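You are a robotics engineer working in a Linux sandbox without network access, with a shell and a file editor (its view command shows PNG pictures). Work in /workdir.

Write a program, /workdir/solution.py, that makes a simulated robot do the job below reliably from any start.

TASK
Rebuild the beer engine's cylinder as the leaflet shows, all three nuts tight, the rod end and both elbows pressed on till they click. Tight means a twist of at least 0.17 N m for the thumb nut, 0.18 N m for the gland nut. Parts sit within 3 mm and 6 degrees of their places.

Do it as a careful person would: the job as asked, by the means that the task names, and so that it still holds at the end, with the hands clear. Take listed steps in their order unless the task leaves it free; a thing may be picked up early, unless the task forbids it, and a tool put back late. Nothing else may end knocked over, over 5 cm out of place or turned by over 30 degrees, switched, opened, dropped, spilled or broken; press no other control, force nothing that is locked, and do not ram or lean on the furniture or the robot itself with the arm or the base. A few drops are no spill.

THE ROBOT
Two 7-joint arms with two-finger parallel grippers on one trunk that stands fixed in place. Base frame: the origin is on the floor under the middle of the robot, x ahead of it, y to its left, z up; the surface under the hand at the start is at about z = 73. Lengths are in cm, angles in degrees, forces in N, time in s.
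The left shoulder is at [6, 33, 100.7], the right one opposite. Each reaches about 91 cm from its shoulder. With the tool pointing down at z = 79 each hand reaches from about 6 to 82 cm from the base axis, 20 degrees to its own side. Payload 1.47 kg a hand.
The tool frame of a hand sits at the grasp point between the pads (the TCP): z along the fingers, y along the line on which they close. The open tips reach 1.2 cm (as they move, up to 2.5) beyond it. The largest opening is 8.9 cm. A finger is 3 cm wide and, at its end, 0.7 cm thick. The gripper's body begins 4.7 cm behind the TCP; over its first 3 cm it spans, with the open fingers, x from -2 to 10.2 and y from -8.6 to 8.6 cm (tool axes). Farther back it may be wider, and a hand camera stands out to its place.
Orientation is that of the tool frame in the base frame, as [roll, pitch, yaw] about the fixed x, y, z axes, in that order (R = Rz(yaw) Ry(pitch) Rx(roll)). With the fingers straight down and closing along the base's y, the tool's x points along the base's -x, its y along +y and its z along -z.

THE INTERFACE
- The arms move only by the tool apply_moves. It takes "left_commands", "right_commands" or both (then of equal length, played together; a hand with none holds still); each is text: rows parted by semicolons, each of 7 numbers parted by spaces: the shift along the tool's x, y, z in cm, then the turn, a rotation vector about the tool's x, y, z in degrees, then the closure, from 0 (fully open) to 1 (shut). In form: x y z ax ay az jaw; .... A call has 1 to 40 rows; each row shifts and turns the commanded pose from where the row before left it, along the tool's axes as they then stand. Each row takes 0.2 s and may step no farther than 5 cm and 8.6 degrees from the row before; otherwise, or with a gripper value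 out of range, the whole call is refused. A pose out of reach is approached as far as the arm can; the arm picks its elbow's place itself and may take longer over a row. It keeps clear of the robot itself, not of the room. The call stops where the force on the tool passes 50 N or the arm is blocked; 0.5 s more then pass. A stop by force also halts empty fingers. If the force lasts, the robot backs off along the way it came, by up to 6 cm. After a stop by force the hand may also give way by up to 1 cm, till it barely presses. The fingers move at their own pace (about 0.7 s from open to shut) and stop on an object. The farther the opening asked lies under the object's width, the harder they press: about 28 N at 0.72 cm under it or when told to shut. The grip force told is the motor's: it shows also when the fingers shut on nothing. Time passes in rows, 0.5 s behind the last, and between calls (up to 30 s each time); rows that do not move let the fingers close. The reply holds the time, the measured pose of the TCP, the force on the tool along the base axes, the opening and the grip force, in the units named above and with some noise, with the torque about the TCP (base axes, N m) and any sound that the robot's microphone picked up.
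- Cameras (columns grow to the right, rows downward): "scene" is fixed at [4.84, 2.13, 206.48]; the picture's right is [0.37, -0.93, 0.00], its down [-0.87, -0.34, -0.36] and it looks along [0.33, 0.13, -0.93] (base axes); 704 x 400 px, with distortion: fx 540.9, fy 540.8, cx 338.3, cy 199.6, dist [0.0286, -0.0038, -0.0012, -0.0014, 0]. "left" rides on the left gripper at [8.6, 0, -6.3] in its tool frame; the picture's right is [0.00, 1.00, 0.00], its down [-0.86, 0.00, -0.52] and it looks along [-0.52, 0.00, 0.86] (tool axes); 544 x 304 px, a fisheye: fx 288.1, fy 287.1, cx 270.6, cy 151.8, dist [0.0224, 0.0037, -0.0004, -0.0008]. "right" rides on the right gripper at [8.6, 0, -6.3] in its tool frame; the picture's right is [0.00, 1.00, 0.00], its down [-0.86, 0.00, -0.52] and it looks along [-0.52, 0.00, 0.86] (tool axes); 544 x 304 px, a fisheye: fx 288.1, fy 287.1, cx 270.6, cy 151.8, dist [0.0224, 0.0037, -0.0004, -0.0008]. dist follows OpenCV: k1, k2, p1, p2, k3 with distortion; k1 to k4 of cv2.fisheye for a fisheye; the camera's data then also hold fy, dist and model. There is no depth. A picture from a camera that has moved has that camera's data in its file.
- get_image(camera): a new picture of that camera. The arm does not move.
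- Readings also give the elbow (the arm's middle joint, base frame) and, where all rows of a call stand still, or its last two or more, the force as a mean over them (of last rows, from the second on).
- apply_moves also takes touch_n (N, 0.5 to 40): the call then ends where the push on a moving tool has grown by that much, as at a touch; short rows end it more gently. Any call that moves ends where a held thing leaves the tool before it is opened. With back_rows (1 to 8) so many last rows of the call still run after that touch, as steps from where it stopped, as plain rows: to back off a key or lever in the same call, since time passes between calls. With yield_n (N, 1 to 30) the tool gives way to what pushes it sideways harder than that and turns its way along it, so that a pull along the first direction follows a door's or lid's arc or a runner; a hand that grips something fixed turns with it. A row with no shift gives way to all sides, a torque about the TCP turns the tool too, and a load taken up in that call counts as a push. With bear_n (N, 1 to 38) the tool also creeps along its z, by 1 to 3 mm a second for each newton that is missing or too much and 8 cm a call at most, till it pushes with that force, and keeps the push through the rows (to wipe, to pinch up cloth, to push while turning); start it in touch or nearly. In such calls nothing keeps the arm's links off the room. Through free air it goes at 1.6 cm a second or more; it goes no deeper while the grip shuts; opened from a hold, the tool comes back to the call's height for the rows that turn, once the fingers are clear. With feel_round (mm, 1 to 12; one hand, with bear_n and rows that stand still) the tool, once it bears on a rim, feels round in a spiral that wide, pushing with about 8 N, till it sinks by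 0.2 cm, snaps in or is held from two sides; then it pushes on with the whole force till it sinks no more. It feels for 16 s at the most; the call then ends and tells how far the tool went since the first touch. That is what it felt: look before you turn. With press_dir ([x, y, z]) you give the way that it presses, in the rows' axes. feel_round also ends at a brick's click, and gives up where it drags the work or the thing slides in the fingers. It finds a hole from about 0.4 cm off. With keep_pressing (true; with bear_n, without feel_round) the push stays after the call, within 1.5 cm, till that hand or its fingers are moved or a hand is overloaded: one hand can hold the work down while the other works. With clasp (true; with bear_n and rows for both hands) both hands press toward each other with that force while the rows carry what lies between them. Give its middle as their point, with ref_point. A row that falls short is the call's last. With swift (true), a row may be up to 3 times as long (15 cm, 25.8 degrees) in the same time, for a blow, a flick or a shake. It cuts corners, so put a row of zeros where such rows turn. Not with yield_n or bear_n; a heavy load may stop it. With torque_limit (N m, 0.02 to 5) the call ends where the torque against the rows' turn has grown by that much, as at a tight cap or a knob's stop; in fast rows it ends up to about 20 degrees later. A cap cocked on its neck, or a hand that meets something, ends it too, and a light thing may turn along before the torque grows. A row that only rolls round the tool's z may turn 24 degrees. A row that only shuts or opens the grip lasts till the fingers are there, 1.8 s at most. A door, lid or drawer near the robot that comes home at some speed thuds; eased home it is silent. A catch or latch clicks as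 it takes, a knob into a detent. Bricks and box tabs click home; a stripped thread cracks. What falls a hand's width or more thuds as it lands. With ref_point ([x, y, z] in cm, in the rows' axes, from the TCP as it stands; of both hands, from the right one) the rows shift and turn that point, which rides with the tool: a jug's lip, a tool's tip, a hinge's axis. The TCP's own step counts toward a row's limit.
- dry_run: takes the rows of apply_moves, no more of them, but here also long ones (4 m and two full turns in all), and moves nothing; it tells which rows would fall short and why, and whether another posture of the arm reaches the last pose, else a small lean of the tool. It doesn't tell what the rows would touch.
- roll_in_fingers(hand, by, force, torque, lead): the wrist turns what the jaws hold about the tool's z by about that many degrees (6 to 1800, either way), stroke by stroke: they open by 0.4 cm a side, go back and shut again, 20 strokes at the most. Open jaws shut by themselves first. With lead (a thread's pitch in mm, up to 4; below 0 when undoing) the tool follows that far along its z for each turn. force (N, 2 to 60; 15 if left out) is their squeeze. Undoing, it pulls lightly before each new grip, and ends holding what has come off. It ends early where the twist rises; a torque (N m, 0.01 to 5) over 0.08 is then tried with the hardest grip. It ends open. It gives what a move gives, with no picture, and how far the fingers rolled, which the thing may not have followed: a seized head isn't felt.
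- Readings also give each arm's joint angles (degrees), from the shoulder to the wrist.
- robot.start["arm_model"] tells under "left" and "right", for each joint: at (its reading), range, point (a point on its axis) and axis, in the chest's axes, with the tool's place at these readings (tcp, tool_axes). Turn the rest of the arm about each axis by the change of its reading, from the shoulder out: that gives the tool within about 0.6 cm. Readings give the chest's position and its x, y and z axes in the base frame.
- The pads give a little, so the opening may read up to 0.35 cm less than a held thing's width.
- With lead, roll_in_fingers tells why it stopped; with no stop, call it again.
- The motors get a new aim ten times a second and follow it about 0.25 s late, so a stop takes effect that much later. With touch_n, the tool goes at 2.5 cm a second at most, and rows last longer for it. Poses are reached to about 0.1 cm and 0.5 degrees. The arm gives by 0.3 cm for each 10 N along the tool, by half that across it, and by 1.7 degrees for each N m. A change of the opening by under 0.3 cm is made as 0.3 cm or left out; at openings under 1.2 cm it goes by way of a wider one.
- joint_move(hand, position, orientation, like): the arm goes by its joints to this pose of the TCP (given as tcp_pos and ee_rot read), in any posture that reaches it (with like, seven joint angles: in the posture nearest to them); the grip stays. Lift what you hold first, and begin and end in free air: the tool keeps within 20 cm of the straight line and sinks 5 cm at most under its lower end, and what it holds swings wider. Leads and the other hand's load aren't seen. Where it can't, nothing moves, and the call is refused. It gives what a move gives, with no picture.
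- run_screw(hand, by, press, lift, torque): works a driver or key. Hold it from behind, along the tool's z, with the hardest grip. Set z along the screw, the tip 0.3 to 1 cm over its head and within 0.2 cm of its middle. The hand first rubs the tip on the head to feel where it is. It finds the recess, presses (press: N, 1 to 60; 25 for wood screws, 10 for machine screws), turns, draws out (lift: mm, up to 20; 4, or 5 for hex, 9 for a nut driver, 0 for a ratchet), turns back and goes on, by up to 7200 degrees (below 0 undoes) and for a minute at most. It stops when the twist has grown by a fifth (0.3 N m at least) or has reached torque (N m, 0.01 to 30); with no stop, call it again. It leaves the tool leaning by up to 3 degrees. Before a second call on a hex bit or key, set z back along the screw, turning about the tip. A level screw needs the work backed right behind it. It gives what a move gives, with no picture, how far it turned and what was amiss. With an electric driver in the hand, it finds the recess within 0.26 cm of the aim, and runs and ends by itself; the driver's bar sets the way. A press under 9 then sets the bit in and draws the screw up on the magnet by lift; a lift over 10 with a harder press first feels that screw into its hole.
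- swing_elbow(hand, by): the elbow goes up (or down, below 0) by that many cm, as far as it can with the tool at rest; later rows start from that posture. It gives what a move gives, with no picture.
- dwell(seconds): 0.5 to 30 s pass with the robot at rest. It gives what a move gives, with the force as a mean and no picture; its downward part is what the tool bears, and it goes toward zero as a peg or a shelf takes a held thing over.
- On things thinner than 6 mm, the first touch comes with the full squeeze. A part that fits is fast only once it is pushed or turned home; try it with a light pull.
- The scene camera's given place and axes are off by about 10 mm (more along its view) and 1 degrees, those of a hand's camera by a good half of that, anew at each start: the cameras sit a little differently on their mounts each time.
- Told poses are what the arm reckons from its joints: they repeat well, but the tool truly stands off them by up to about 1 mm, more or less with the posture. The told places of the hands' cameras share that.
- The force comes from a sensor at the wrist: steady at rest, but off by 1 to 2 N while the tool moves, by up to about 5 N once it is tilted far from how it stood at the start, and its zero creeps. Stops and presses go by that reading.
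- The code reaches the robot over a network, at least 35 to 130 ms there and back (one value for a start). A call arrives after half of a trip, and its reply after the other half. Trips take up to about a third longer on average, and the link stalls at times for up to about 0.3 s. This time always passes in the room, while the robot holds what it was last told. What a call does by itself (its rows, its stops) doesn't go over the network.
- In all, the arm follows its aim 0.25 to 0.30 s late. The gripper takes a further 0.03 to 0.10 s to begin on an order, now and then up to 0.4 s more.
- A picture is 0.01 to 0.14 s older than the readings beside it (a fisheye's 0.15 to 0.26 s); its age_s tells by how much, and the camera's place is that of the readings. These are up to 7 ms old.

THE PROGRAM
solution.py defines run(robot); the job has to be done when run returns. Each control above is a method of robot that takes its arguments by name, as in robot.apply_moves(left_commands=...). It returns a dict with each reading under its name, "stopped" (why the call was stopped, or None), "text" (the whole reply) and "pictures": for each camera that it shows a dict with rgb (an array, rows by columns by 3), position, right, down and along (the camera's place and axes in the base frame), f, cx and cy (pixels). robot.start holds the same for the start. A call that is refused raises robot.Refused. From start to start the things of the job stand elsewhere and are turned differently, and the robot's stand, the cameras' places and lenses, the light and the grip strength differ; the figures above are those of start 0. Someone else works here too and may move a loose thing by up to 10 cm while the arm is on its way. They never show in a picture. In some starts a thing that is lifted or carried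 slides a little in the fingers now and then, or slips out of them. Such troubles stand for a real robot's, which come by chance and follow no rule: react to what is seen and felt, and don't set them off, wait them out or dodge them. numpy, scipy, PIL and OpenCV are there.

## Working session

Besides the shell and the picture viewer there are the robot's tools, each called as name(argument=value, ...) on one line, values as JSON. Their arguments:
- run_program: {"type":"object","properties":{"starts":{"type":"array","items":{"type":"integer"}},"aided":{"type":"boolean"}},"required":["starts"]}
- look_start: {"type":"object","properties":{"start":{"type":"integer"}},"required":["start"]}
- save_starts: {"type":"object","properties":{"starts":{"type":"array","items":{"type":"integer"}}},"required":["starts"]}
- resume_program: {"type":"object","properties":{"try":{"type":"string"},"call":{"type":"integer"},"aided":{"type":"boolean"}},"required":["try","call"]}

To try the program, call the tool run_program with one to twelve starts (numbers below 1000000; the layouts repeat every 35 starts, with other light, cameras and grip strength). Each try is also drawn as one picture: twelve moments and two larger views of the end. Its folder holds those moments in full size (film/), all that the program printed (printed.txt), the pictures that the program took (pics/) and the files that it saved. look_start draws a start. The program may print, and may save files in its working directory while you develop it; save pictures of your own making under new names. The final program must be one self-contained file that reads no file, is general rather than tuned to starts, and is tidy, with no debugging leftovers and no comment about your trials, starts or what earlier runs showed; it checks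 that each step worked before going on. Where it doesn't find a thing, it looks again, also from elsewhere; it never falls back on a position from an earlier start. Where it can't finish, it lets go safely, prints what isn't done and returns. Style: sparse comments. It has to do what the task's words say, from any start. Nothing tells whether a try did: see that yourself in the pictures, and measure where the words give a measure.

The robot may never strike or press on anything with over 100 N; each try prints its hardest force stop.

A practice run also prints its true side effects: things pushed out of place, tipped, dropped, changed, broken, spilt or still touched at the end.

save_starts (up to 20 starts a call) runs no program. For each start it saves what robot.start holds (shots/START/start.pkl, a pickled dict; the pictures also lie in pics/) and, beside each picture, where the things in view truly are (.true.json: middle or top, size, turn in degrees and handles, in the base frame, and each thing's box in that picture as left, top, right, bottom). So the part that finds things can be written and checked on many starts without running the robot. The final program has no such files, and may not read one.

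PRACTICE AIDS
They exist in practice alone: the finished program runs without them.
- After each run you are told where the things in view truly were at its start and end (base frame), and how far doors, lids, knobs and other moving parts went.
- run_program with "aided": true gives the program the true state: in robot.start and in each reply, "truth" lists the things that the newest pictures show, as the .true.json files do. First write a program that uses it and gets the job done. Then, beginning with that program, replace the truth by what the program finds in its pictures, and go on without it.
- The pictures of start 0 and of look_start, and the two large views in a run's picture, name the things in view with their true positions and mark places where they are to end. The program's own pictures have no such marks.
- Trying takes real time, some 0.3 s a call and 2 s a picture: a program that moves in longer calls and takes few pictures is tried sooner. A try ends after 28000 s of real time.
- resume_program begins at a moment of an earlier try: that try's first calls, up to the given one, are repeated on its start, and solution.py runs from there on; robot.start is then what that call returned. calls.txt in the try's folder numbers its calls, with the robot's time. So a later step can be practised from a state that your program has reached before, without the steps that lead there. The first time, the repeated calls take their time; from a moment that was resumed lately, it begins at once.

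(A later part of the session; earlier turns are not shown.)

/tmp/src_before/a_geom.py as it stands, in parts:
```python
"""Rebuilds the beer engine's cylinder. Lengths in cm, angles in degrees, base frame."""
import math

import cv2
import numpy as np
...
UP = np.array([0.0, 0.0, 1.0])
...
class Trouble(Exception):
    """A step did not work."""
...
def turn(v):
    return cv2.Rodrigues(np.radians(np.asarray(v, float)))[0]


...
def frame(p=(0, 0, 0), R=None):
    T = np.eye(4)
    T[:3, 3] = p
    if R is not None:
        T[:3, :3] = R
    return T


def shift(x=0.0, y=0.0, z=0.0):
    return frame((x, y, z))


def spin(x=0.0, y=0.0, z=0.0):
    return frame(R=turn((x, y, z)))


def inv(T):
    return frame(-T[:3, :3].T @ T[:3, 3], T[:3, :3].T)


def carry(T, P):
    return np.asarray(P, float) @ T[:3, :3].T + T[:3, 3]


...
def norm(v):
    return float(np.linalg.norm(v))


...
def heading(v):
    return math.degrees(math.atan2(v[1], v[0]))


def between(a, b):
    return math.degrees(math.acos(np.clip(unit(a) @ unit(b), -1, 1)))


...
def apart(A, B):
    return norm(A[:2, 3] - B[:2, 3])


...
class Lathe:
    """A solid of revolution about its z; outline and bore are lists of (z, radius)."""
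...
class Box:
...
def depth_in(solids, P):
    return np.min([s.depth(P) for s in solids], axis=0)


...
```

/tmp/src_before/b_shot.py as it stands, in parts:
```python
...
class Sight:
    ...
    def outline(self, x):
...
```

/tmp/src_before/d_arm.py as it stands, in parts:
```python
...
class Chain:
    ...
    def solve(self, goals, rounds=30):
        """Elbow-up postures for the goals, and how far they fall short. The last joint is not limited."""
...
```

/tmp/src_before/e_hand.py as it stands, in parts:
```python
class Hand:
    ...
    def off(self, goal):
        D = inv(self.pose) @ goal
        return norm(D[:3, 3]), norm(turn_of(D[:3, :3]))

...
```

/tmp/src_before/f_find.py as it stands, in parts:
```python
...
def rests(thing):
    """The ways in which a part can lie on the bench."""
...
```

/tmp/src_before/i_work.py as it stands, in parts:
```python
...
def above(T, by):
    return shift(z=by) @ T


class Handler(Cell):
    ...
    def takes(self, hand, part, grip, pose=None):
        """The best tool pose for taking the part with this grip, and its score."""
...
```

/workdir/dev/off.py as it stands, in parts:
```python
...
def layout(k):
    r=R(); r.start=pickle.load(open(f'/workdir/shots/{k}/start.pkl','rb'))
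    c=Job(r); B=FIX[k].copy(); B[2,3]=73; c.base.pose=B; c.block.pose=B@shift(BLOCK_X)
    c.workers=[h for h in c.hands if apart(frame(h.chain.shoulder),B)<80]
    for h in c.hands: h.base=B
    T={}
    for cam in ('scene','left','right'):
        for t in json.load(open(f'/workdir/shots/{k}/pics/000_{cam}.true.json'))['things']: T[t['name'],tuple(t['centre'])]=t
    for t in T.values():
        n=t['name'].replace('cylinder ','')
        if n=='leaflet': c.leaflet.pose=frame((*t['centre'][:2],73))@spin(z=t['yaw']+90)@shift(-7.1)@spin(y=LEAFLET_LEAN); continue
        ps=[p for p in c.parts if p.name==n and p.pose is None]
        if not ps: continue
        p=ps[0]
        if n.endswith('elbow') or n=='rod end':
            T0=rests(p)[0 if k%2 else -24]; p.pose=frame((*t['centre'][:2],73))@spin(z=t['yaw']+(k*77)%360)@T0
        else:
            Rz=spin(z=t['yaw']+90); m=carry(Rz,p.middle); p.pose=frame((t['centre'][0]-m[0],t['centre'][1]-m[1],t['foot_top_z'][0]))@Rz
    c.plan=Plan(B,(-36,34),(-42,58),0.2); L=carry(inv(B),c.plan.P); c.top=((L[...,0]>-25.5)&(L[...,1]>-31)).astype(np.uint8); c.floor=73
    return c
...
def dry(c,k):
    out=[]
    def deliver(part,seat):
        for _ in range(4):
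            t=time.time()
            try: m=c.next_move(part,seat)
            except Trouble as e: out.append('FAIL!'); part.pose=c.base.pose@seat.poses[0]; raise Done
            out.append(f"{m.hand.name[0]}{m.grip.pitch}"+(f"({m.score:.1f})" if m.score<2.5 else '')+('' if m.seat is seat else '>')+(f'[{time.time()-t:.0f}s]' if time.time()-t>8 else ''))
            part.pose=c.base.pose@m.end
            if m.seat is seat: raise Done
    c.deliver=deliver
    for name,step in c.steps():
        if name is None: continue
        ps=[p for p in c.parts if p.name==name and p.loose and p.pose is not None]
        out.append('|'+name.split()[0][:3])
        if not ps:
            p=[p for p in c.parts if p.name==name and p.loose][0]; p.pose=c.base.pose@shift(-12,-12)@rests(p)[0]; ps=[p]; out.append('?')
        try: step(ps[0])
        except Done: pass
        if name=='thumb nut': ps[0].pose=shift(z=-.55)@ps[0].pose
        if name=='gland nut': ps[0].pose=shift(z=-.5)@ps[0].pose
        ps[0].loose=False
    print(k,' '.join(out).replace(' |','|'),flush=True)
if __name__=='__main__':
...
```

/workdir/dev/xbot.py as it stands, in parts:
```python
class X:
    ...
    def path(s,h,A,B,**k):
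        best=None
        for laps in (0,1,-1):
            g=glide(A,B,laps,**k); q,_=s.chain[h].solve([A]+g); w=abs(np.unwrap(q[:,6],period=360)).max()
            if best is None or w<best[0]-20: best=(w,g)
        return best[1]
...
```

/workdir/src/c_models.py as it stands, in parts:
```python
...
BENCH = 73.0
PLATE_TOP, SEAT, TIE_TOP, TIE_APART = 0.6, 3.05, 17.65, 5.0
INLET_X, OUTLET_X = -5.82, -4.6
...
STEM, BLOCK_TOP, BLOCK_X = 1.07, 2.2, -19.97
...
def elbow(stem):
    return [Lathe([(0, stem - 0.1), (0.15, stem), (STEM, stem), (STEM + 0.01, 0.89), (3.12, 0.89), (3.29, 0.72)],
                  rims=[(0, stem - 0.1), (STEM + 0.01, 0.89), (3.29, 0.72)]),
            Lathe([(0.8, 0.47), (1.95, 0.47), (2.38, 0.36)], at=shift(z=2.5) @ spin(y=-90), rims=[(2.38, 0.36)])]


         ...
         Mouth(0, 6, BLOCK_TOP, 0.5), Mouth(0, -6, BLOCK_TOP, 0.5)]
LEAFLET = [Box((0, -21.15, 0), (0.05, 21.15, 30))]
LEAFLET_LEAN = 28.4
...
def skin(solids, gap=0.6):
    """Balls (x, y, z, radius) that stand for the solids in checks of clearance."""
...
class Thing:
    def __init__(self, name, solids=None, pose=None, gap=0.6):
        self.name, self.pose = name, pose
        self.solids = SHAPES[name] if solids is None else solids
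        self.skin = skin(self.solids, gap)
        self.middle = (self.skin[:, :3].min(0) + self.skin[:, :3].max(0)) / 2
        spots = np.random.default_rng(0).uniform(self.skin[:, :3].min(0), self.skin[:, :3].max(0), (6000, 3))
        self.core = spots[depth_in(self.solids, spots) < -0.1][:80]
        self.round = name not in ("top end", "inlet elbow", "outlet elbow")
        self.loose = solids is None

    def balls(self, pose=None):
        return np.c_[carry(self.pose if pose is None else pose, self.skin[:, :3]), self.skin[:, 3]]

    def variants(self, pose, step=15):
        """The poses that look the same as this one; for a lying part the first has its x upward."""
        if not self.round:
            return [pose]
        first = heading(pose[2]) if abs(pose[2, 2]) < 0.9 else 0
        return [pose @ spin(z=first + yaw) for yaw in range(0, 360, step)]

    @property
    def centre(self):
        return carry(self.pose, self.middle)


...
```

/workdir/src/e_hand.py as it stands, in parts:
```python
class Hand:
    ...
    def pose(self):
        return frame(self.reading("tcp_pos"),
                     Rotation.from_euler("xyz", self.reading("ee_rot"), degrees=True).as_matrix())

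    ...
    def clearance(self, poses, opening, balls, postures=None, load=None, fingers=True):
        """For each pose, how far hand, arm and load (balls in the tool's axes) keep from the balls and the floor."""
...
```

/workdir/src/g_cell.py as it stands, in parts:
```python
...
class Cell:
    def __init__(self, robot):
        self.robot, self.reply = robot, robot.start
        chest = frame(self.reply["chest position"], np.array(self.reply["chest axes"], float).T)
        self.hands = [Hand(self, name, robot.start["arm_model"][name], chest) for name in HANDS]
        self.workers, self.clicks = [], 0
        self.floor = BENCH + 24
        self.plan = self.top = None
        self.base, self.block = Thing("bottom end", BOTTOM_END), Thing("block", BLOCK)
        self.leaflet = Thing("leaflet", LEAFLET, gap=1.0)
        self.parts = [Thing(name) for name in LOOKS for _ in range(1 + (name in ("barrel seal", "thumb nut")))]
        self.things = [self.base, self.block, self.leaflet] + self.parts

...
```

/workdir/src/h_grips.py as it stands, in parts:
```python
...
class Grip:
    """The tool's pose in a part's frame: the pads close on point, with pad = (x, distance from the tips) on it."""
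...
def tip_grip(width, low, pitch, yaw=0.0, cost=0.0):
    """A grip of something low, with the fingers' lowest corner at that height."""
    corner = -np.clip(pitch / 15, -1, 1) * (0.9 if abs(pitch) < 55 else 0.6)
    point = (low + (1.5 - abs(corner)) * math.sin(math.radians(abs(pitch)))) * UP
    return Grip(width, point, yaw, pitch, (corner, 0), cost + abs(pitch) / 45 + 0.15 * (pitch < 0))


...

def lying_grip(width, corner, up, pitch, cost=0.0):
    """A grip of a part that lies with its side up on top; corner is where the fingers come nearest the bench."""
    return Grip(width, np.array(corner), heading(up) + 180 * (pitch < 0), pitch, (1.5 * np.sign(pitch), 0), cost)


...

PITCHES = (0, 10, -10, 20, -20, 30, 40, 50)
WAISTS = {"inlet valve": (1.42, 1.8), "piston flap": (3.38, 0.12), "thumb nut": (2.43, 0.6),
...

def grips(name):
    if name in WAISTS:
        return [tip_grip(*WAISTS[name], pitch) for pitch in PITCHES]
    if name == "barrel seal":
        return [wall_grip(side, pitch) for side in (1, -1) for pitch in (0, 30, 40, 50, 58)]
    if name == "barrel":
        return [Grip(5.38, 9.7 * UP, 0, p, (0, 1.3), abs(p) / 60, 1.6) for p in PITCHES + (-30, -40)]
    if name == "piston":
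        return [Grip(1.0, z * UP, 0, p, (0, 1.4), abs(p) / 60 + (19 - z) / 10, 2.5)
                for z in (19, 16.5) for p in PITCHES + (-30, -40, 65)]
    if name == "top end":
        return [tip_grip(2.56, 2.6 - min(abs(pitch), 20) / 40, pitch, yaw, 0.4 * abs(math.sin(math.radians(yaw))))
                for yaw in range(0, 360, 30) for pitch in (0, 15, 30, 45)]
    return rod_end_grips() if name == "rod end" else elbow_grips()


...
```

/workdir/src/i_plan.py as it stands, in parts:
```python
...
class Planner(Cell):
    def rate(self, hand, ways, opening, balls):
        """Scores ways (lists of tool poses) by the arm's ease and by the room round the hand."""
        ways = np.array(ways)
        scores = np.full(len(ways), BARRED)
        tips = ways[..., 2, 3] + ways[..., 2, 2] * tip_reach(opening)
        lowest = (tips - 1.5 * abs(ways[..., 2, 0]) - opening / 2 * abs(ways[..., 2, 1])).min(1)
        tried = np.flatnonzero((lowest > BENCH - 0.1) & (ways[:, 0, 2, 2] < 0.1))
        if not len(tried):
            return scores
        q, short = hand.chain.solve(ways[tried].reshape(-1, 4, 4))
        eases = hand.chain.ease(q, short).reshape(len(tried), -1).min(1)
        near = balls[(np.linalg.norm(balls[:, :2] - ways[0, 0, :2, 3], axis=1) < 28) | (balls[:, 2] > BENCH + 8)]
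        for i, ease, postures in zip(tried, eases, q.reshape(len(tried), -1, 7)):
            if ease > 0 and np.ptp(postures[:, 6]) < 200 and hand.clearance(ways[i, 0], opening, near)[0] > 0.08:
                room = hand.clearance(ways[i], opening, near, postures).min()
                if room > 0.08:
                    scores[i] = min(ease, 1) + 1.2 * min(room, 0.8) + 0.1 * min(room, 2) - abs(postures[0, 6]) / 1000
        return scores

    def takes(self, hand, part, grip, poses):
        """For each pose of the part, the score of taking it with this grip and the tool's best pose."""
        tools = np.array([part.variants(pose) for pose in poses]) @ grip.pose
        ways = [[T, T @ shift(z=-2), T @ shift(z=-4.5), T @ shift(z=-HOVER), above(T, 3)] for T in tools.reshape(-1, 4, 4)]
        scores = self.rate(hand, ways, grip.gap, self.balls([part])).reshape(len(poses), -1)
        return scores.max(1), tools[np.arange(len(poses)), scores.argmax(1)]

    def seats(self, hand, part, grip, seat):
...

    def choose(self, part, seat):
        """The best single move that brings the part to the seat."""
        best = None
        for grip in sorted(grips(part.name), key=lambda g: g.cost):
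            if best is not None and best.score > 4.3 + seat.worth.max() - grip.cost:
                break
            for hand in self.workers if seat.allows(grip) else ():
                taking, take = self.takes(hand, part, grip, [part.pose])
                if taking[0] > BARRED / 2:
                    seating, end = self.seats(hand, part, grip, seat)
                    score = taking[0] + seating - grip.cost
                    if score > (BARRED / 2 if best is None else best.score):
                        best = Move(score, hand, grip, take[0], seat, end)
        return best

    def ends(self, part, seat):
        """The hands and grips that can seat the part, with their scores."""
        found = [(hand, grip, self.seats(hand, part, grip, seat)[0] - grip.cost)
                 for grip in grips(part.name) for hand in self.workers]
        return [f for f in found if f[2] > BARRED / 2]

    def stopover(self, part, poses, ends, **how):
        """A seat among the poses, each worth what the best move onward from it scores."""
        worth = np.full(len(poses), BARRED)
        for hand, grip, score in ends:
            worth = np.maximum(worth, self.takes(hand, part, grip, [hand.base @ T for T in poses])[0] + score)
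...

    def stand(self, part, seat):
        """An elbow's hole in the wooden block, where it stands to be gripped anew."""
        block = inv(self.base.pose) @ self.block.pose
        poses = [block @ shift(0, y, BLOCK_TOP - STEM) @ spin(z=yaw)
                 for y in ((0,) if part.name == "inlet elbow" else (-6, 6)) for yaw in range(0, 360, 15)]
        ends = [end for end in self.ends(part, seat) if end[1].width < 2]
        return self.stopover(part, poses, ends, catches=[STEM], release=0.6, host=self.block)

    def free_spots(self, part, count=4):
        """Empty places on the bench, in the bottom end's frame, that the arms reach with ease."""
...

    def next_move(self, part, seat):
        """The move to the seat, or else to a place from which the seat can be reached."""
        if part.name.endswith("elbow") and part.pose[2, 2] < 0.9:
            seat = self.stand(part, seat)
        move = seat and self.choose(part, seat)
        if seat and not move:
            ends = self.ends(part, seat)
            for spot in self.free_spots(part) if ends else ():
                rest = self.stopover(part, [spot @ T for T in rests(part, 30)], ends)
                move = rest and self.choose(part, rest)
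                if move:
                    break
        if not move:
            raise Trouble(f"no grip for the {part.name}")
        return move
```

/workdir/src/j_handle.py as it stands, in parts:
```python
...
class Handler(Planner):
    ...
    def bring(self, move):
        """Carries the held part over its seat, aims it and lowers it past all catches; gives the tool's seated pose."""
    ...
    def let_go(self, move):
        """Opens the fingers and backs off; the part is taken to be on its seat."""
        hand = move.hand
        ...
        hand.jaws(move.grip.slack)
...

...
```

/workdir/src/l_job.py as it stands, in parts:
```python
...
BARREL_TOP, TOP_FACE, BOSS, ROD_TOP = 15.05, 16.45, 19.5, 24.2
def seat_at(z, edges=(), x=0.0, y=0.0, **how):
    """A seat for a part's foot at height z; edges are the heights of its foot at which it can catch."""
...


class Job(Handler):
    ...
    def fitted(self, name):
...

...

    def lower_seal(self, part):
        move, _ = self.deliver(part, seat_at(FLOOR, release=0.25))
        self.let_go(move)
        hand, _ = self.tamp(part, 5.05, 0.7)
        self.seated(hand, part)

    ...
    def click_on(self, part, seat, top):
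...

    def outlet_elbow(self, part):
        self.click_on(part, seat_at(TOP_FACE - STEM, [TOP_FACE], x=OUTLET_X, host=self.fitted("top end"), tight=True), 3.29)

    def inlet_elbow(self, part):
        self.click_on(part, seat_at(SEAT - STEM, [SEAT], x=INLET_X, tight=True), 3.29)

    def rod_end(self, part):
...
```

```bash
cd /workdir; python3 - <<'EOF'
p='/workdir/src/h_grips.py'
s=open(p).read()
a=s.index("def lying_grip(");b=s.index("PITCHES = ")
s=s[:a]+'''def lying_grips(part, pose):
    """Grips across and along a part that lies in this pose, with the fingers' lowest corner just off the ground."""
    balls, found = skin(part.solids, 0.15), []
    for yaw in (0, 180, 90, 270):
        level = spin(z=-yaw - heading(pose[:3, 2])) @ frame(R=part.variants(pose)[0][:3, :3])
        P, r = carry(level, balls[:, :3]), balls[:, 3]
        sides = [side * P[:, 1] + r for side in (1, -1)]
        touch = np.mean([P[reach > reach.max() - 0.06].mean(0) for reach in sides], 0)
        width, low = sides[0].max() + sides[1].max(), (P[:, 2] - r).min() + 0.12
        for pitch in (1, 12, -12, 25, -25, -35, 35, 45, 55) if width < 7 else ():
            slope, sense = math.tan(math.radians(abs(pitch))), np.sign(pitch)
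            aside = sense * min(1.5, (touch[2] - low) * (1 / slope - slope) / 2)
            corner = np.array([touch[0] + aside, (sides[0].max() - sides[1].max()) / 2, low])
            grip = Grip(width, corner, 0, pitch, (-1.5 * sense, 0), abs(pitch) / 90 + 0.5 * (yaw % 180 > 0))
            grip.pose = inv(level) @ grip.pose
            grip.pitch = between(grip.pose[:3, 2], -UP)
            found.append(grip)
    return found


def elbow_grips():
    """Lying, an elbow is held between spout and back, clear of its stem; standing, by the sides of its body."""
    found = []
    for side in (1, -1):
        up = turn((0, 0, 78 * side))[:, 0]
        for pitch in (55, 62, 70, 78, -25, -32, -40, -48):
            corner = 0.755 * side * np.cross(UP, up) - 0.78 * up + (0.72 + 3 * math.sin(math.radians(abs(pitch)))) * UP
            found.append(Grip(3.29, corner, heading(up) + 180 * (pitch < 0), pitch, (1.5 * np.sign(pitch), 0),
                              0.3 * (pitch < 0) + max(pitch - 62, 0) / 30))
    standing = (0, 10, -10, 20, -20, 30, -30, -34, -38, 40, 50, 60, 66, 72)
    return found + [tip_grip(1.78, 1.3, pitch, yaw) for yaw in (0, 180) for pitch in standing]


def rod_end_grips(part):
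    lying = [grip for grip in lying_grips(part, rests(part)[0]) if grip.width < 2 and grip.pitch < 90]
    for grip in lying:
        grip.cost = abs(grip.pitch - 50) / 60
    return lying + [tip_grip(1.88, 0.25, pitch) for pitch in PITCHES]


'''+s[b:]
s=s.replace('''def grips(name):
''','''def grips(part):
    name = part.name
''').replace("rod_end_grips() if","rod_end_grips(part) if")
open(p,'w').write(s)
p='/workdir/src/c_models.py'
s=open(p).read()
a=s.index('        """The poses that look the same');b=s.index("    @property\n    def centre")
s=s[:a]+'''        """The poses that look the same as this one; of a lying part only the one with its x upward."""
        if not self.round:
            return [pose]
        if abs(pose[2, 2]) < 0.6:
            return [pose @ spin(z=heading(pose[2]))]
        return [pose @ spin(z=yaw) for yaw in range(0, 360, step)]

'''+s[b:]
open(p,'w').write(s)
p='/workdir/src/i_plan.py'
s=open(p).read()
s=s.replace('''    def choose(self, part, seat):
        """The best single move that brings the part to the seat."""
        best = None
        for grip in sorted(grips(part.name), key=lambda g: g.cost):''','''    def choose(self, part, seat, more=()):
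        """The best single move that brings the part to the seat."""
        best = None
        for grip in sorted([*grips(part), *more], key=lambda g: g.cost):''')
s=s.replace("for grip in grips(part.name) for","for grip in grips(part) for")
s=s.replace('''        ends = [end for end in self.ends(part, seat) if end[1].width < 2]
        return self.stopover(part, poses, ends, catches=[STEM], release=0.6, host=self.block)''','''        return self.stopover(part, poses, self.ends(part, seat), catches=[STEM], release=0.6, host=self.block)''')
s=s.replace('''            ends = self.ends(part, seat)
            for spot''','''            ends = self.ends(part, seat)
            more = lying_grips(part, part.pose) if abs(part.pose[2, 2]) < 0.6 else ()
            for spot''').replace("self.choose(part, rest)","self.choose(part, rest, more)")
open(p,'w').write(s)
p='/workdir/src/l_job.py'
s=open(p).read()
s=s.replace('''    def outlet_elbow(self, part):
        self.click_on(part, seat_at(TOP_FACE - STEM, [TOP_FACE], x=OUTLET_X, host=self.fitted("top end"), tight=True), 3.29)

    def inlet_elbow(self, part):
        self.click_on(part, seat_at(SEAT - STEM, [SEAT], x=INLET_X, tight=True), 3.29)
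''','''    def elbow(self, part, x, face, host=None):
        seat = seat_at(face - STEM, [face], x=x, host=host, tight=True, allows=lambda grip: grip.width < 2)
        self.click_on(part, seat, 3.29)

    def outlet_elbow(self, part):
        self.elbow(part, OUTLET_X, TOP_FACE, self.fitted("top end"))

    def inlet_elbow(self, part):
        self.elbow(part, INLET_X, SEAT)
''')
open(p,'w').write(s)
p='/workdir/dev/off.py'
s=open(p).read()
s=s.replace("{m.grip.pitch}\"","{m.grip.pitch:.0f}\"")
s=s.replace("p.pose=frame((*t['centre'][:2],73))@spin","p.pose=frame((*t['centre'][:2],73+max(0,t['centre'][2]-73.9)))@spin")
s=s.replace("print(k,' '.join(out).replace(' |','|'),flush=True)","s=' '.join(out).replace(' |','|'); print(k,s if len(sys.argv)>2 else s[s.rindex('|inl'):],flush=True)")
open(p,'w').write(s)
EOF
cat > dev/offall.sh <<'EOF'
export OMP_NUM_THREADS=1 OPENBLAS_NUM_THREADS=1
timeout 550 python3 dev/off.py "range(0,35,2)" $1 > /tmp/o1.txt 2>&1 &
timeout 550 python3 dev/off.py "range(1,35,2)" $1 > /tmp/o2.txt 2>&1; wait; cat /tmp/o1.txt /tmp/o2.txt | sort -n
EOF
bash dev/offall.sh
```

```text
0 |inl l62> r-34(1.8)|out l55> l0|rod r85
1 |inl r62> r-34(1.7)|out r55> l0|rod l62
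2 |inl r90> r-48> r-34(1.8)|out r125> r55> r0|rod r72
3 |inl r-48> l-34(1.8)|out l55> l0|rod l52
4 |inl r55> r-38(1.8)|out r90>[14s] l55> l0|rod r52
5 |inl r55> l-34(1.7)|out l55> r0|rod r62
6 |inl l90> r55> r-34(1.7)|out FAIL!|rod r72
7 |inl l91> r62> r-34(1.7)|out r62> l0|rod l72
8 |inl FAIL!|out r55> l0|rod l52
9 |inl l62> r-34(1.7)|out l102>[13s] r62> l0|rod r52
10 |inl l55> l-34(1.8)|out l55> l0|rod l52
11 |inl l55> r-34(1.7)|out r55> l0|rod l52
12 |inl r-48> r-34(1.8)|out r55> r0|rod r62
13 |inl l55> r-34(1.7)|out r70> l0|rod r62
14 |inl r55> r-34(1.7)|out FAIL!|rod r52
15 |inl l70> r-34(1.8)|out FAIL!|rod r122> l52
16 |inl l70> r-34(1.8)|out l55> l0|rod r52
17 |inl r70> r-34(1.7)|out l102>[13s] r55> r0|rod l52
18 |inl r55> r-34(1.8)|out r90>[16s] r55> l0|rod l52
19 |inl l70> r-34(1.8)|out l55> r0|rod r62
20 |inl r-32> l-34(1.8)|out l55> l0|rod l72
21 |inl FAIL!|out r70> r0|rod r109> l52
22 |inl l55> r-34(1.7)|out FAIL!|rod l52
23 |inl l55> r-34(1.7)|out l55> r0|rod l97> l52
24 |inl l55> r-34(1.8)|out r55> l0|rod FAIL!
25 |inl r90> r55> r-34(1.8)|out l55> r0|rod r62
26 |inl l90> l55> l-34(1.7)|out l55> l0|rod r85
27 |inl r55> r-34(1.7)|out l55> r0|rod l122> l52
28 |inl l55> r-34(1.8)|out l90>[15s] r55> l0|rod l52
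29 |inl r55> r-34(1.8)|out l62> r0|rod r97> r52
30 |inl r55> r-34(1.7)|out r62> l0|rod FAIL!
31 |inl r62> l-34(1.8)|out FAIL!|rod FAIL!
32 |inl FAIL!|out l62> l0(2.2)|rod l52
33 |inl l55> l-34(1.8)|out r78> r0|rod r62
34 |inl l55> r-34(1.8)|out l-48> r0|rod r52
```

```bash
cd /workdir; cat > /tmp/d1.py <<'EOF'
import sys; sys.path.insert(0,'/workdir/dev')
from off import *
for k,name in eval(sys.argv[1]):
    c=layout(k)
    def spy(part,seat,old=c.next_move):
        if part.name==name:
            B=inv(c.base.pose)
            print(k,name,'at',carry(B,part.centre).round(1),'axis',round(heading((B@part.pose)[:3,2])),[round(apart(frame(h.chain.shoulder),part.pose)) for h in c.hands],
              'near',[(t.name,carry(B,t.centre).round(1).tolist(),round(cdist(t.balls()[:,:3],part.balls()[:,:3]).min(),1)) for t in c.things if t is not part and t.pose is not None and cdist(t.balls()[:,:3],part.balls()[:,:3]).min()<3.5])
            print('    takes',[(h.name[0],round(g.width,1),round(g.pitch)) for h in c.workers for g in grips(part)+lying_grips(part,part.pose) if c.takes(h,part,g,[part.pose])[0][0]>-9])
        return old(part,seat)
    c.next_move=spy
    dry(c,k)
EOF
python3 /tmp/d1.py "[(6,'outlet elbow'),(8,'inlet elbow'),(14,'outlet elbow'),(15,'outlet elbow'),(21,'inlet elbow'),(22,'outlet elbow'),(24,'rod end'),(30,'rod end'),(31,'outlet elbow'),(31,'rod end'),(32,'inlet elbow')]" 2>&1 | grep -v '|'
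```

```text
6 outlet elbow at [7.6 2.1 0.7] axis -97 [70, 83] near [('bottom end', [-1.2, 0.0, 8.8], np.float64(0.1))]
    takes []
8 inlet elbow at [7.2 6.7 0.7] axis -46 [62, 80] near [('bottom end', [-1.2, 0.0, 8.8], np.float64(0.3))]
    takes []
14 outlet elbow at [7.3 2.9 0.8] axis -15 [64, 73] near [('bottom end', [-1.2, 0.0, 8.8], np.float64(0.1))]
    takes []
15 outlet elbow at [-24.8   5.9   0.7] axis -102 [33, 61] near [('block', [-20.0, 0.0, 1.1], np.float64(1.0))]
    takes []
21 inlet elbow at [-5.  -4.   1.1] axis 168 [62, 59] near [('bottom end', [-1.2, 0.0, 8.8], np.float64(0.1)), ('barrel seal', [0.0, 0.0, 3.5], np.float64(3.3))]
    takes []
22 outlet elbow at [-5.6  4.3  1.1] axis -165 [50, 65] near [('bottom end', [-1.2, 0.0, 8.8], np.float64(0.2)), ('inlet elbow', [-6.6, 0.0, 3.6], np.float64(2.2))]
    takes []
24 rod end at [ 0.5 -8.7  0.9] axis -39 [64, 62] near [('bottom end', [-1.2, 0.0, 8.8], np.float64(0.2))]
    takes []
30 rod end at [-20.  -10.4   0.9] axis -137 [47, 51] near [('block', [-20.0, 0.0, 1.1], np.float64(0.5))]
    takes []
31 outlet elbow at [-24.7  -4.    0.7] axis -80 [52, 45] near [('block', [-20.0, 0.0, 1.1], np.float64(0.7)), ('rod end', [-20.6, -9.6, 0.9], np.float64(3.0))]
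    takes []
31 rod end at [-20.6  -9.6   0.9] axis -62 [59, 44] near [('block', [-20.0, 0.0, 1.1], np.float64(0.2))]
    takes []
32 inlet elbow at [-23.1 -19.2   0.7] axis 49 [32, 56] near []
    takes [('l', 3.3, 55), ('l', 3.3, 62), ('l', 3.3, 70), ('l', 3.3, 78), ('l', 3.3, -48), ('l', np.float64(3.3), 89), ('l', np.float64(3.3), 78), ('l', np.float64(3.3), 102), ('l', np.float64(3.3), 65), ('l', np.float64(3.3), 115), ('l', np.float64(3.3), 125), ('l', np.float64(3.3), 55), ('l', np.float64(3.3), 45), ('l', np.float64(3.3), 91), ('l', np.float64(3.3), 102), ('l', np.float64(3.3), 78), ('l', np.float64(3.3), 115), ('l', np.float64(3.3), 65), ('l', np.float64(3.3), 55), ('l', np.float64(3.3), 125), ('l', np.float64(3.3), 135), ('l', np.float64(3.3), 145), ('l', np.float64(3.3), 90), ('l', np.float64(3.3), 90), ('l', np.float64(3.3), 90), ('l', np.float64(3.3), 90)]
```

```bash
cd /workdir; python3 - <<'EOF'
p='/workdir/src/h_grips.py'
s=open(p).read()
a=s.index("def lying_grips(");b=s.index("def elbow_grips")
s=s[:a]+'''def lying_grips(part, pose, cramped=False):
    """Grips across and along a part that lies in this pose; cramped adds narrow, shallow and off-centre ones."""
    balls, found = skin(part.solids, 0.15), []
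    ways = [(0.12, 0, 1.1)] + [(lift, slide, 0.55) for lift in (0.12, 0.4, 0.64) for slide in (0, 0.9, -0.9) if cramped]
    for yaw in (0, 180, 90, 270):
        level = spin(z=-yaw - heading(pose[:3, 2])) @ frame(R=part.variants(pose)[0][:3, :3])
        P, r = carry(level, balls[:, :3]), balls[:, 3]
        sides = [side * P[:, 1] + r for side in (1, -1)]
        touch = np.mean([P[reach > reach.max() - 0.06].mean(0) for reach in sides], 0)
        width, ground = sides[0].max() + sides[1].max(), (P[:, 2] - r).min()
        for pitch, (lift, slide, play) in product((1, 12, -12, 25, -25, -35, 35, 45, 55), ways) if width < 7 else ():
            slope, sense, height = math.tan(math.radians(abs(pitch))), np.sign(pitch), touch[2] - ground - lift
            aside = min(1.5, height * (1 / slope - slope) / 2) + slide
            if slide and not 0.3 - height * slope < aside < min(2.6, (height - 0.25) / slope):
                continue
            corner = np.array([touch[0] + sense * aside, (sides[0].max() - sides[1].max()) / 2, ground + lift])
            cost = abs(pitch) / 90 + 0.5 * (yaw % 180 > 0) + 1.5 * (lift - 0.12) + abs(slide) / 2 + (1.1 - play)
            grip = Grip(width, corner, 0, pitch, (-1.5 * sense, 0), cost, play)
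            grip.pose = inv(level) @ grip.pose
            grip.pitch = between(grip.pose[:3, 2], -UP)
            found.append(grip)
    return found


'''+s[b:]
open(p,'w').write(s)
p='/workdir/src/a_geom.py'
s=open(p).read()
s=s.replace("import math\n","import math\nfrom itertools import product\n")
open(p,'w').write(s)

p='/workdir/src/i_plan.py'
s=open(p).read()
a=s.index("        tried = np.flatnonzero(");b=s.index("    def takes(")
s=s[:a]+'''        near = balls[(np.linalg.norm(balls[:, :2] - ways[0, 0, :2, 3], axis=1) < 28) | (balls[:, 2] > BENCH + 8)]
        tried = np.flatnonzero((lowest > BENCH - 0.1) & (ways[:, 0, 2, 2] < 0.1))
        tried = tried[hand.clearance(ways[tried, 0], opening, near) > 0.08]
        if not len(tried):
            return scores
        q, short = hand.chain.solve(ways[tried].reshape(-1, 4, 4))
        eases = hand.chain.ease(q, short).reshape(len(tried), -1).min(1)
        for i, ease, postures in zip(tried, eases, q.reshape(len(tried), -1, 7)):
            if ease > 0 and np.ptp(postures[:, 6]) < 200:
                room = hand.clearance(ways[i], opening, near, postures).min()
                if room > 0.08:
                    scores[i] = min(ease, 1) + 1.2 * min(room, 0.8) + 0.1 * min(room, 2) - abs(postures[0, 6]) / 1000
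        return scores

'''+s[b:]
a=s.index("    def next_move(")
s=s[:a]+'''    def move_aside(self, part, ends):
        """A move to a free place on the bench from which one of the ends can go on."""
        more = lying_grips(part, part.pose, True) if abs(part.pose[2, 2]) < 0.6 else ()
        for spot in self.free_spots(part) if ends else ():
            rest = self.stopover(part, [spot @ T for T in rests(part, 30)], ends)
            move = rest and self.choose(part, rest, more)
            if move:
                return move
        return None

    def next_move(self, part, seat):
        """The move to the seat, or else to a place from which the seat can be reached."""
        if part.name.endswith("elbow") and part.pose[2, 2] < 0.9:
            seat = self.stand(part, seat)
        move = seat and (self.choose(part, seat) or self.move_aside(part, self.ends(part, seat)))
        if not move:
            raise Trouble(f"no grip for the {part.name}")
        return move

    def in_the_way(self, part):
        """Whether the part lies on a flat one, or could hardly be taken once the cylinder stands."""
        for flat in self.parts:
            if flat is not part and flat.name in ("barrel seal", "piston flap") and part.centre[2] > flat.centre[2]:
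                if cdist(part.balls()[:, :2], flat.pose[None, :2, 3]).min() < flat.solids[0].outline[0, 1] - 0.1:
                    return True
        if part.name in ("inlet valve", "barrel", "piston"):
            return False
        self.tower.pose = self.base.pose
        more = lying_grips(part, part.pose) if abs(part.pose[2, 2]) < 0.6 else []
        handy = any(self.takes(hand, part, grip, [part.pose])[0][0] > 0.9 for grip in grips(part) + more for hand in self.workers)
        self.tower.pose = None
        return not handy
'''
open(p,'w').write(s)

p='/workdir/src/c_models.py'
s=open(p).read()
s=s.replace('''LEAFLET = [''','''TOWER = [Lathe([(3.2, 2.9), (15.1, 2.9)]), Box((-3.1, -6.3, 15.1), (3.1, 6.3, 18.3)), Box((-7, -1.5, 15.1), (-3.1, 1.5, 18.7)),
         Lathe([(18.3, 1.7), (20.4, 1.7), (20.41, 0.5), (24.2, 0.5)])]
LEAFLET = [''')
open(p,'w').write(s)
p='/workdir/src/g_cell.py'
s=open(p).read()
s=s.replace('''        self.leaflet = Thing("leaflet", LEAFLET, gap=1.0)
''','''        self.leaflet, self.tower = Thing("leaflet", LEAFLET, gap=1.0), Thing("finished cylinder", TOWER)
''').replace("self.leaflet] + self.parts","self.leaflet] + self.parts + [self.tower]")
open(p,'w').write(s)
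p='/workdir/src/l_job.py'
s=open(p).read()
s=s.replace('''    def lower_seal(''','''    def clear_the_way(self):
        for part in sorted(self.parts, key=lambda p: -p.centre[2]):
            for _ in range(3):
                move = self.in_the_way(part) and self.move_aside(part, [(h, g, -g.cost) for g in grips(part) for h in self.workers])
                if not move:
                    break
                if self.grasp(part, move):
                    self.bring(move)
                    self.let_go(move)
                    break

    def lower_seal(''')
open(p,'w').write(s)

p='/workdir/dev/off.py'
s=open(p).read()
a=s.index("            T0=rests(p)");b=s.index("        else:\n            Rz")
s=s[:a]+'''            rs=rests(p); rng=np.random.default_rng(k+int(os.environ.get('SEED',0))*100); best=None
            for i in rng.permutation(len(rs)):
                T0=frame((*t['centre'][:2],73+max(0,t['centre'][2]-73.8)*(n!='rod end')))@rs[i]
                d=min(0.02,min(depth_in(o.solids,carry(inv(o.pose),p.balls(T0)[:,:3])).min() for o in (c.base,c.block)))
                if best is None or d>best[0]+.03: best=(d,T0)
            p.pose=best[1]
'''+s[b:]
s=s.replace('''    c.deliver=deliver
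''','''    c.deliver=deliver
    for p in c.parts:
        if p.pose is None: p.pose=c.base.pose@shift(-12,-12)@rests(p)[0]
    pre=[]
    def grasp(part,m): pre.append(f"{part.name}:{m.hand.name[0]}{m.grip.pitch:.0f}({m.score:.1f})"); part.pose=c.base.pose@m.end; return True
    c.grasp=grasp; c.bring=c.let_go=lambda m:None
    t=time.time(); c.clear_the_way(); pre.append('%.0fs'%(time.time()-t))
''').replace("print(k,s if","print(k,*pre,s if")
open(p,'w').write(s)
EOF
bash dev/offall.sh
```

```text
0 1s |inl r62> r-38(1.7)|out l55> r0|rod l62
1 1s |inl l-32> r-34(1.7)|out r55> l0|rod l85
2 1s |inl r90> r-48> r-34(1.8)|out r55> r0|rod r72
3 outlet elbow:r102(5.3) 3s |inl r55> l-34(1.7)|out l55> l0|rod r96> r52
4 1s |inl r55> r-38(1.8)|out r90>[17s] l55> r0|rod r85
5 1s |inl l55> l-34(1.7)|out l55> r0|rod r52
6 outlet elbow:l102(4.3) 10s |inl l90> r55> r-34(1.7)|out r55> l0|rod r72
7 1s |inl l-48> r-34(1.7)|out r62> l0|rod l52
8 1s |inl l90> r62> r-34(1.7)|out l-40> l0|rod r52
9 outlet elbow:l90(5.8) 3s |inl l55> r-34(1.7)|out l55> l0|rod r52
10 outlet elbow:l90(5.7) 2s |inl l55> l-34(1.8)|out l55> l0|rod r62
11 1s |inl l55> r-34(1.7)|out r65>[17s] r62> l0|rod r62
12 1s |inl r70> r-34(1.8)|out r125>[8s] r55> r0|rod r85(2.2)
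13 outlet elbow:l90(5.5) 3s |inl l102> r55> r-34(1.7)|out r55> l0|rod l52
14 6s |inl r78> l-38(1.4)|out l90>[17s] r55> l0|rod r52
15 inlet elbow:l91(6.1) 2s |inl r62> r-34(1.7)|out r91>[16s] r62> r0|rod l52
16 1s |inl l55> r-34(1.7)|out l55> l0|rod l52
17 1s |inl l-48> r-34(1.7)|out l-32> l0|rod l85
18 outlet elbow:l91(4.1) 2s |inl r55> r-34(1.8)|out l55> r0|rod r52
19 inlet valve:l0(6.3) 2s |inl l55> l-38(1.8)|out l55> r0|rod l52
20 1s |inl l55> l-34(1.8)|out l62> l0|rod l85
21 6s |inl FAIL!|out l90>[16s] r55> r0|rod l109> l52
22 inlet elbow:l102(5.9) 7s |inl r55> r-34(1.8)|out FAIL!|rod r62
23 inlet elbow:l55(5.8) 3s |inl r55> r-34(1.7)|out r55> l0|rod l97> l52
24 outlet elbow:l62(5.4) 3s |inl l55> r-34(1.7)|out l55> r0|rod r96> r52
25 1s |inl l-32> r-34(1.8)|out l55> r0|rod r85
26 1s |inl r62> l-34(1.8)|out r62> l0|rod l62
27 1s |inl r55> r-34(1.7)|out l55> l0|rod r97> r52
28 outlet elbow:r65(4.1) 4s |inl l55> r-34(1.8)|out r62> l0|rod r62
29 1s |inl r55> r-34(1.8)|out l55> r0|rod l96> r52
30 1s |inl r55> r-34(1.7)|out r55> l0|rod r62
31 inlet valve:r0(6.5) rod end:l97(4.0) outlet elbow:l90(4.1) 4s |inl r55> l-34(1.7)|out l55> r0|rod l52
32 1s |inl FAIL!|out l-48> l10(2.3)|rod l62
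33 inlet elbow:l78(5.8) outlet elbow:l91(4.0) 4s |inl l55> l-34(1.8)|out l62> l0|rod r62
34 1s |inl l78> r-34(1.7)|out l90>[17s] r55> l0|rod r52
```

```bash
cd /workdir; cat > /tmp/d2.py <<'EOF'
import sys; sys.path.insert(0,'/workdir/dev')
from off import *
for k in (32,14,12):
    c=layout(k); c.tower.pose=c.base.pose
    for p in c.parts: p.pose=None
    part=[p for p in c.parts if p.name=='inlet elbow'][0]
    print(k,c.base.pose[:3,3],heading(c.base.pose[:3,0]))
    for hand in c.workers:
      for yaw,pitch in ((0,-30),(0,-34),(0,-38),(0,-42),(0,-46),(180,60),(180,66),(180,72),(180,78),(12,-36),(-12,-36)):
        g=tip_grip(1.78,1.3,pitch,yaw); T=c.base.pose@shift(INLET_X,0,SEAT-STEM)@g.pose
        W=[T,above(T,1.4),above(T,2.8),T@shift(z=-7)]
        q,sh=hand.chain.solve(W)
        print(' ',hand.name,yaw,pitch,'ease',hand.chain.ease(q,sh).min().round(2),'room',hand.clearance(W,g.slack,c.balls(),q).round(1),q[0].round())
EOF
python3 /tmp/d2.py | cut -c1-130 | head -50
```

```text
32 [55.882 37.129 73.   ] 0.9323880248381692
  left 0 -30 ease -1.72 room [-1.  -1.  -0.7  2.2] [ -10.   10.    0.  158.  -16.  -18. -173.]
  left 0 -34 ease -2.3 room [-0.4 -0.3 -0.3  2.9] [ -10.   12.    0.  160.  -11.  -26. -177.]
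  left 0 -38 ease -2.9 room [0.2 0.2 0.1 3. ] [ -10.   15.    0.  162.  -10.  -35. -179.]
  left 0 -42 ease -3.52 room [0.4 0.9 0.9 3. ] [-10.  18.   0. 163.  -9. -43. 180.]
  left 0 -46 ease -4.16 room [0.4 1.4 1.4 3. ] [-10.  23.   0. 163.  -8. -52. 179.]
  left 180 60 ease -47.19 room [0.3 0.8 1.  3. ] [-10.  41.   0. 161.  -8. -80.  -4.]
  left 180 66 ease -147.61 room [0.3 1.6 2.2 3. ] [-11.  49.   0. 160.  -9. -80.  -5.]
  left 180 72 ease -224.07 room [0.2 1.4 2.4 3. ] [-11.  56.   0. 159. -10. -80.  -7.]
  left 180 78 ease -261.94 room [-1.   0.1  1.2  1.9] [-13.  62.   0. 159. -13. -80. -11.]
  left 12 -36 ease -3.48 room [-0.2 -0.2 -0.3  3. ] [  3.  14.   0. 160.  19. -30. 177.]
  left -12 -36 ease -0.72 room [-0.2 -0.2 -0.3  3. ] [ -2.   9.   0. 143. 129.  10.  39.]
14 [60.086  7.326 73.   ] -0.1820606905881426
  left 0 -30 ease 0.54 room [-1.  -1.  -0.7  2.2] [ 27.  22.   0. 127. -72.  14. -85.]
  left 0 -34 ease 0.62 room [-0.4 -0.3 -0.3  2.9] [ 27.  22.   0. 126. -86.  15. -71.]
  left 0 -38 ease 0.78 room [0.2 0.2 0.1 3. ] [ 28.  21.   0. 127. -99.  17. -58.]
  left 0 -42 ease 0.35 room [0.4 0.9 0.9 3. ] [  30.   21.    0.  127. -108.   21.  -48.]
  left 0 -46 ease -0.02 room [0.4 1.4 1.4 3. ] [  32.   21.    0.  129. -115.   25.  -39.]
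  left 180 60 ease -26.41 room [0.3 0.8 1.  3. ] [  39.   22.    0.  134. -120.   43.  153.]
  left 180 66 ease -40.45 room [0.3 1.6 2.2 3. ] [  42.   24.    0.  136. -120.   52.  158.]
  left 180 72 ease -50.71 room [0.2 1.5 2.4 3. ] [  44.   27.    0.  138. -120.   61.  163.]
  left 180 78 ease -56.14 room [-0.7  0.7  2.   1.9] [  47.   31.    0.  138. -120.   70.  168.]
  left 12 -36 ease 1.32 room [-0.2 -0.2 -0.3  3. ] [ 32.  22.   0. 126. -80.  24. -64.]
  left -12 -36 ease 0.04 room [-0.2 -0.2 -0.3  3. ] [  24.   22.    0.  125. -109.    7.  -61.]
  right 0 -30 ease 1.39 room [-1.  -1.  -0.7  2.2] [ 43.  34.   0. 107. -53.  25. -91.]
  right 0 -34 ease 1.41 room [-0.4 -0.3 -0.3  2.9] [ 43.  33.   0. 108. -63.  26. -81.]
  right 0 -38 ease 1.49 room [0.2 0.2 0.1 3. ] [ 44.  33.   0. 109. -72.  27. -72.]
  right 0 -42 ease 1.63 room [0.4 0.9 0.9 3. ] [ 45.  33.   0. 110. -81.  29. -63.]
  right 0 -46 ease 1.33 room [0.4 1.4 1.4 3. ] [ 47.  33.   0. 110. -88.  32. -55.]
  right 180 60 ease 0.47 room [0.3 0.8 1.  3. ] [  52.   35.    0.  113. -106.   45.  144.]
  right 180 66 ease 0.26 room [0.3 1.6 2.2 3. ] [  54.   37.    0.  114. -110.   52.  150.]
  right 180 72 ease 0.11 room [0.2 1.5 2.4 3. ] [  56.   39.    0.  115. -113.   59.  155.]
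  right 180 78 ease 0.0 room [-0.7  0.7  2.   1.9] [  58.   42.    0.  114. -115.   67.  159.]
  right 12 -36 ease 0.76 room [-0.2 -0.2 -0.3  3. ] [ 40.  32.   0. 111. -76.  17. -81.]
  right -12 -36 ease 2.13 room [-0.2 -0.2 -0.3  3. ] [ 47.  35.   0. 104. -60.  36. -72.]
12 [ 58.208 -41.606  73.   ] -45.47347625158414
  right 0 -30 ease 1.05 room [-1.  -1.  -0.7  2.2] [ -3.  14.   0. 137. -73.  21. -70.]
  right 0 -34 ease 1.22 room [-0.4 -0.3 -0.3  2.9] [ -2.  14.   0. 137. -82.  23. -60.]
  right 0 -38 ease 1.25 room [0.2 0.2 0.1 3. ] [  0.  14.   0. 138. -90.  26. -51.]
  right 0 -42 ease 0.95 room [0.4 0.9 0.9 3. ] [  2.  14.   0. 138. -96.  30. -44.]
  right 0 -46 ease 0.72 room [0.4 1.4 1.4 3. ] [   5.   14.    0.  139. -101.   34.  -38.]
  right 180 60 ease 0.31 room [0.3 0.8 1.  3. ] [  13.   18.    0.  142. -109.   51.  158.]
  right 180 66 ease 0.19 room [0.3 1.6 2.2 3. ] [  17.   22.    0.  142. -110.   59.  163.]
  right 180 72 ease -0.02 room [0.2 1.5 2.4 3. ] [  20.   26.    0.  142. -110.   67.  167.]
  right 180 78 ease -0.21 room [-0.7  0.7  2.   1.9] [  23.   30.    0.  141. -110.   75.  171.]
  right 12 -36 ease 0.64 room [-0.2 -0.2 -0.3  3. ] [  -5.   13.    0.  138. -102.   17.  -54.]
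  right -12 -36 ease 1.88 room [-0.2 -0.2 -0.3  3. ] [  3.  15.   0. 135. -73.  32. -54.]
```

```bash
cd /workdir; cat > /tmp/d2.py <<'EOF'
import sys; sys.path.insert(0,'/workdir/dev')
from off import *
for k in (32,):
    c=layout(k); c.tower.pose=c.base.pose; print(c.hands[0].chain.range.tolist())
    for p in c.parts: p.pose=None
    for hand in c.workers:
      for yaw in (90,100,105,-100):
       for pitch in (40,50,60,70,-40):
        g=tip_grip(3.29,1.25,pitch,yaw+180*(pitch<0)); g.pose=frame(turn((0,0,yaw-90*np.sign(yaw)))@(-.755,0,0))@g.pose
        T=c.base.pose@shift(INLET_X,0,SEAT-STEM)@g.pose
        W=[T,above(T,1.4),above(T,2.8),T@shift(z=-7)]
        q,sh=hand.chain.solve(W)
        print(' ',hand.name,yaw,pitch,'ease',hand.chain.ease(q,sh).min().round(2),'room',hand.clearance(W,g.slack,c.balls(),q).round(1),q[0].round())
EOF
python3 /tmp/d2.py | cut -c1-150 | head -50
```

```text
[[-175.0, 175.0], [-116.0, 118.0], [-175.0, 175.0], [-3.0, 181.0], [-175.0, 175.0], [-95.0, 178.0], [-175.0, 175.0]]
  left 90 40 ease 1.21 room [-1.4 -1.6 -1.6  0.2] [ -23.   22.    0.  123.   44.   60. -143.]
  left 90 50 ease 0.95 room [-1.5 -1.5 -1.1  2. ] [ -27.   28.    0.  118.   47.   70. -148.]
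  left 90 60 ease 0.76 room [-0.4 -0.4 -0.4  3. ] [ -31.   35.    0.  112.   50.   79. -152.]
  left 90 70 ease 0.62 room [-0.2 -0.3 -0.2  2.6] [ -34.   43.    0.  107.   52.   88. -155.]
  left 90 -40 ease 3.18 room [-1.4 -1.6 -1.6  0.2] [-23.  22.   0. 123.  44.  60.  37.]
  left 100 40 ease 1.33 room [-1.6 -1.6 -0.8  0.6] [ -23.   19.    0.  129.   51.   54. -140.]
  left 100 50 ease 0.99 room [-1.7 -1.5 -0.6  2.7] [ -28.   24.    0.  125.   55.   64. -147.]
  left 100 60 ease 0.74 room [0.1 0.3 0.4 3. ] [ -32.   31.    0.  121.   57.   73. -152.]
  left 100 70 ease 0.55 room [0.2 0.7 0.7 3. ] [ -36.   38.    0.  116.   59.   82. -156.]
  left 100 -40 ease 2.78 room [-0.6 -0.7 -0.8  0.6] [-23.  19.   0. 129.  51.  54.  40.]
  left 105 40 ease 1.38 room [-1.6 -1.6 -0.8  0.9] [ -22.   17.    0.  132.   55.   52. -139.]
  left 105 50 ease 1.0 room [-1.7 -1.6 -0.4  2.9] [ -27.   22.    0.  129.   59.   61. -147.]
  left 105 60 ease 0.72 room [0.2 0.2 0.4 3. ] [ -32.   28.    0.  125.   62.   70. -153.]
  left 105 70 ease 0.5 room [0.1 0.8 0.9 3. ] [ -36.   35.    0.  120.   64.   80. -157.]
  left 105 -40 ease 2.59 room [-0.1 -0.3 -0.8  0.9] [-22.  17.   0. 132.  55.  52.  41.]
  left -100 40 ease 1.42 room [-1.6 -1.6 -0.8  0.6] [ 11.  16.   0. 134. -58.  49. 139.]
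  left -100 50 ease 1.01 room [-1.7 -1.5 -0.6  2.7] [ 17.  21.   0. 131. -63.  59. 147.]
  left -100 60 ease 0.7 room [0.1 0.3 0.4 3. ] [ 22.  27.   0. 128. -65.  68. 153.]
  left -100 70 ease 0.46 room [0.2 0.7 0.7 3. ] [ 26.  34.   0. 123. -67.  78. 158.]
  left -100 -40 ease 2.46 room [-0.6 -0.7 -0.8  0.6] [ 11.  16.   0. 134. -58.  49. -41.]
```

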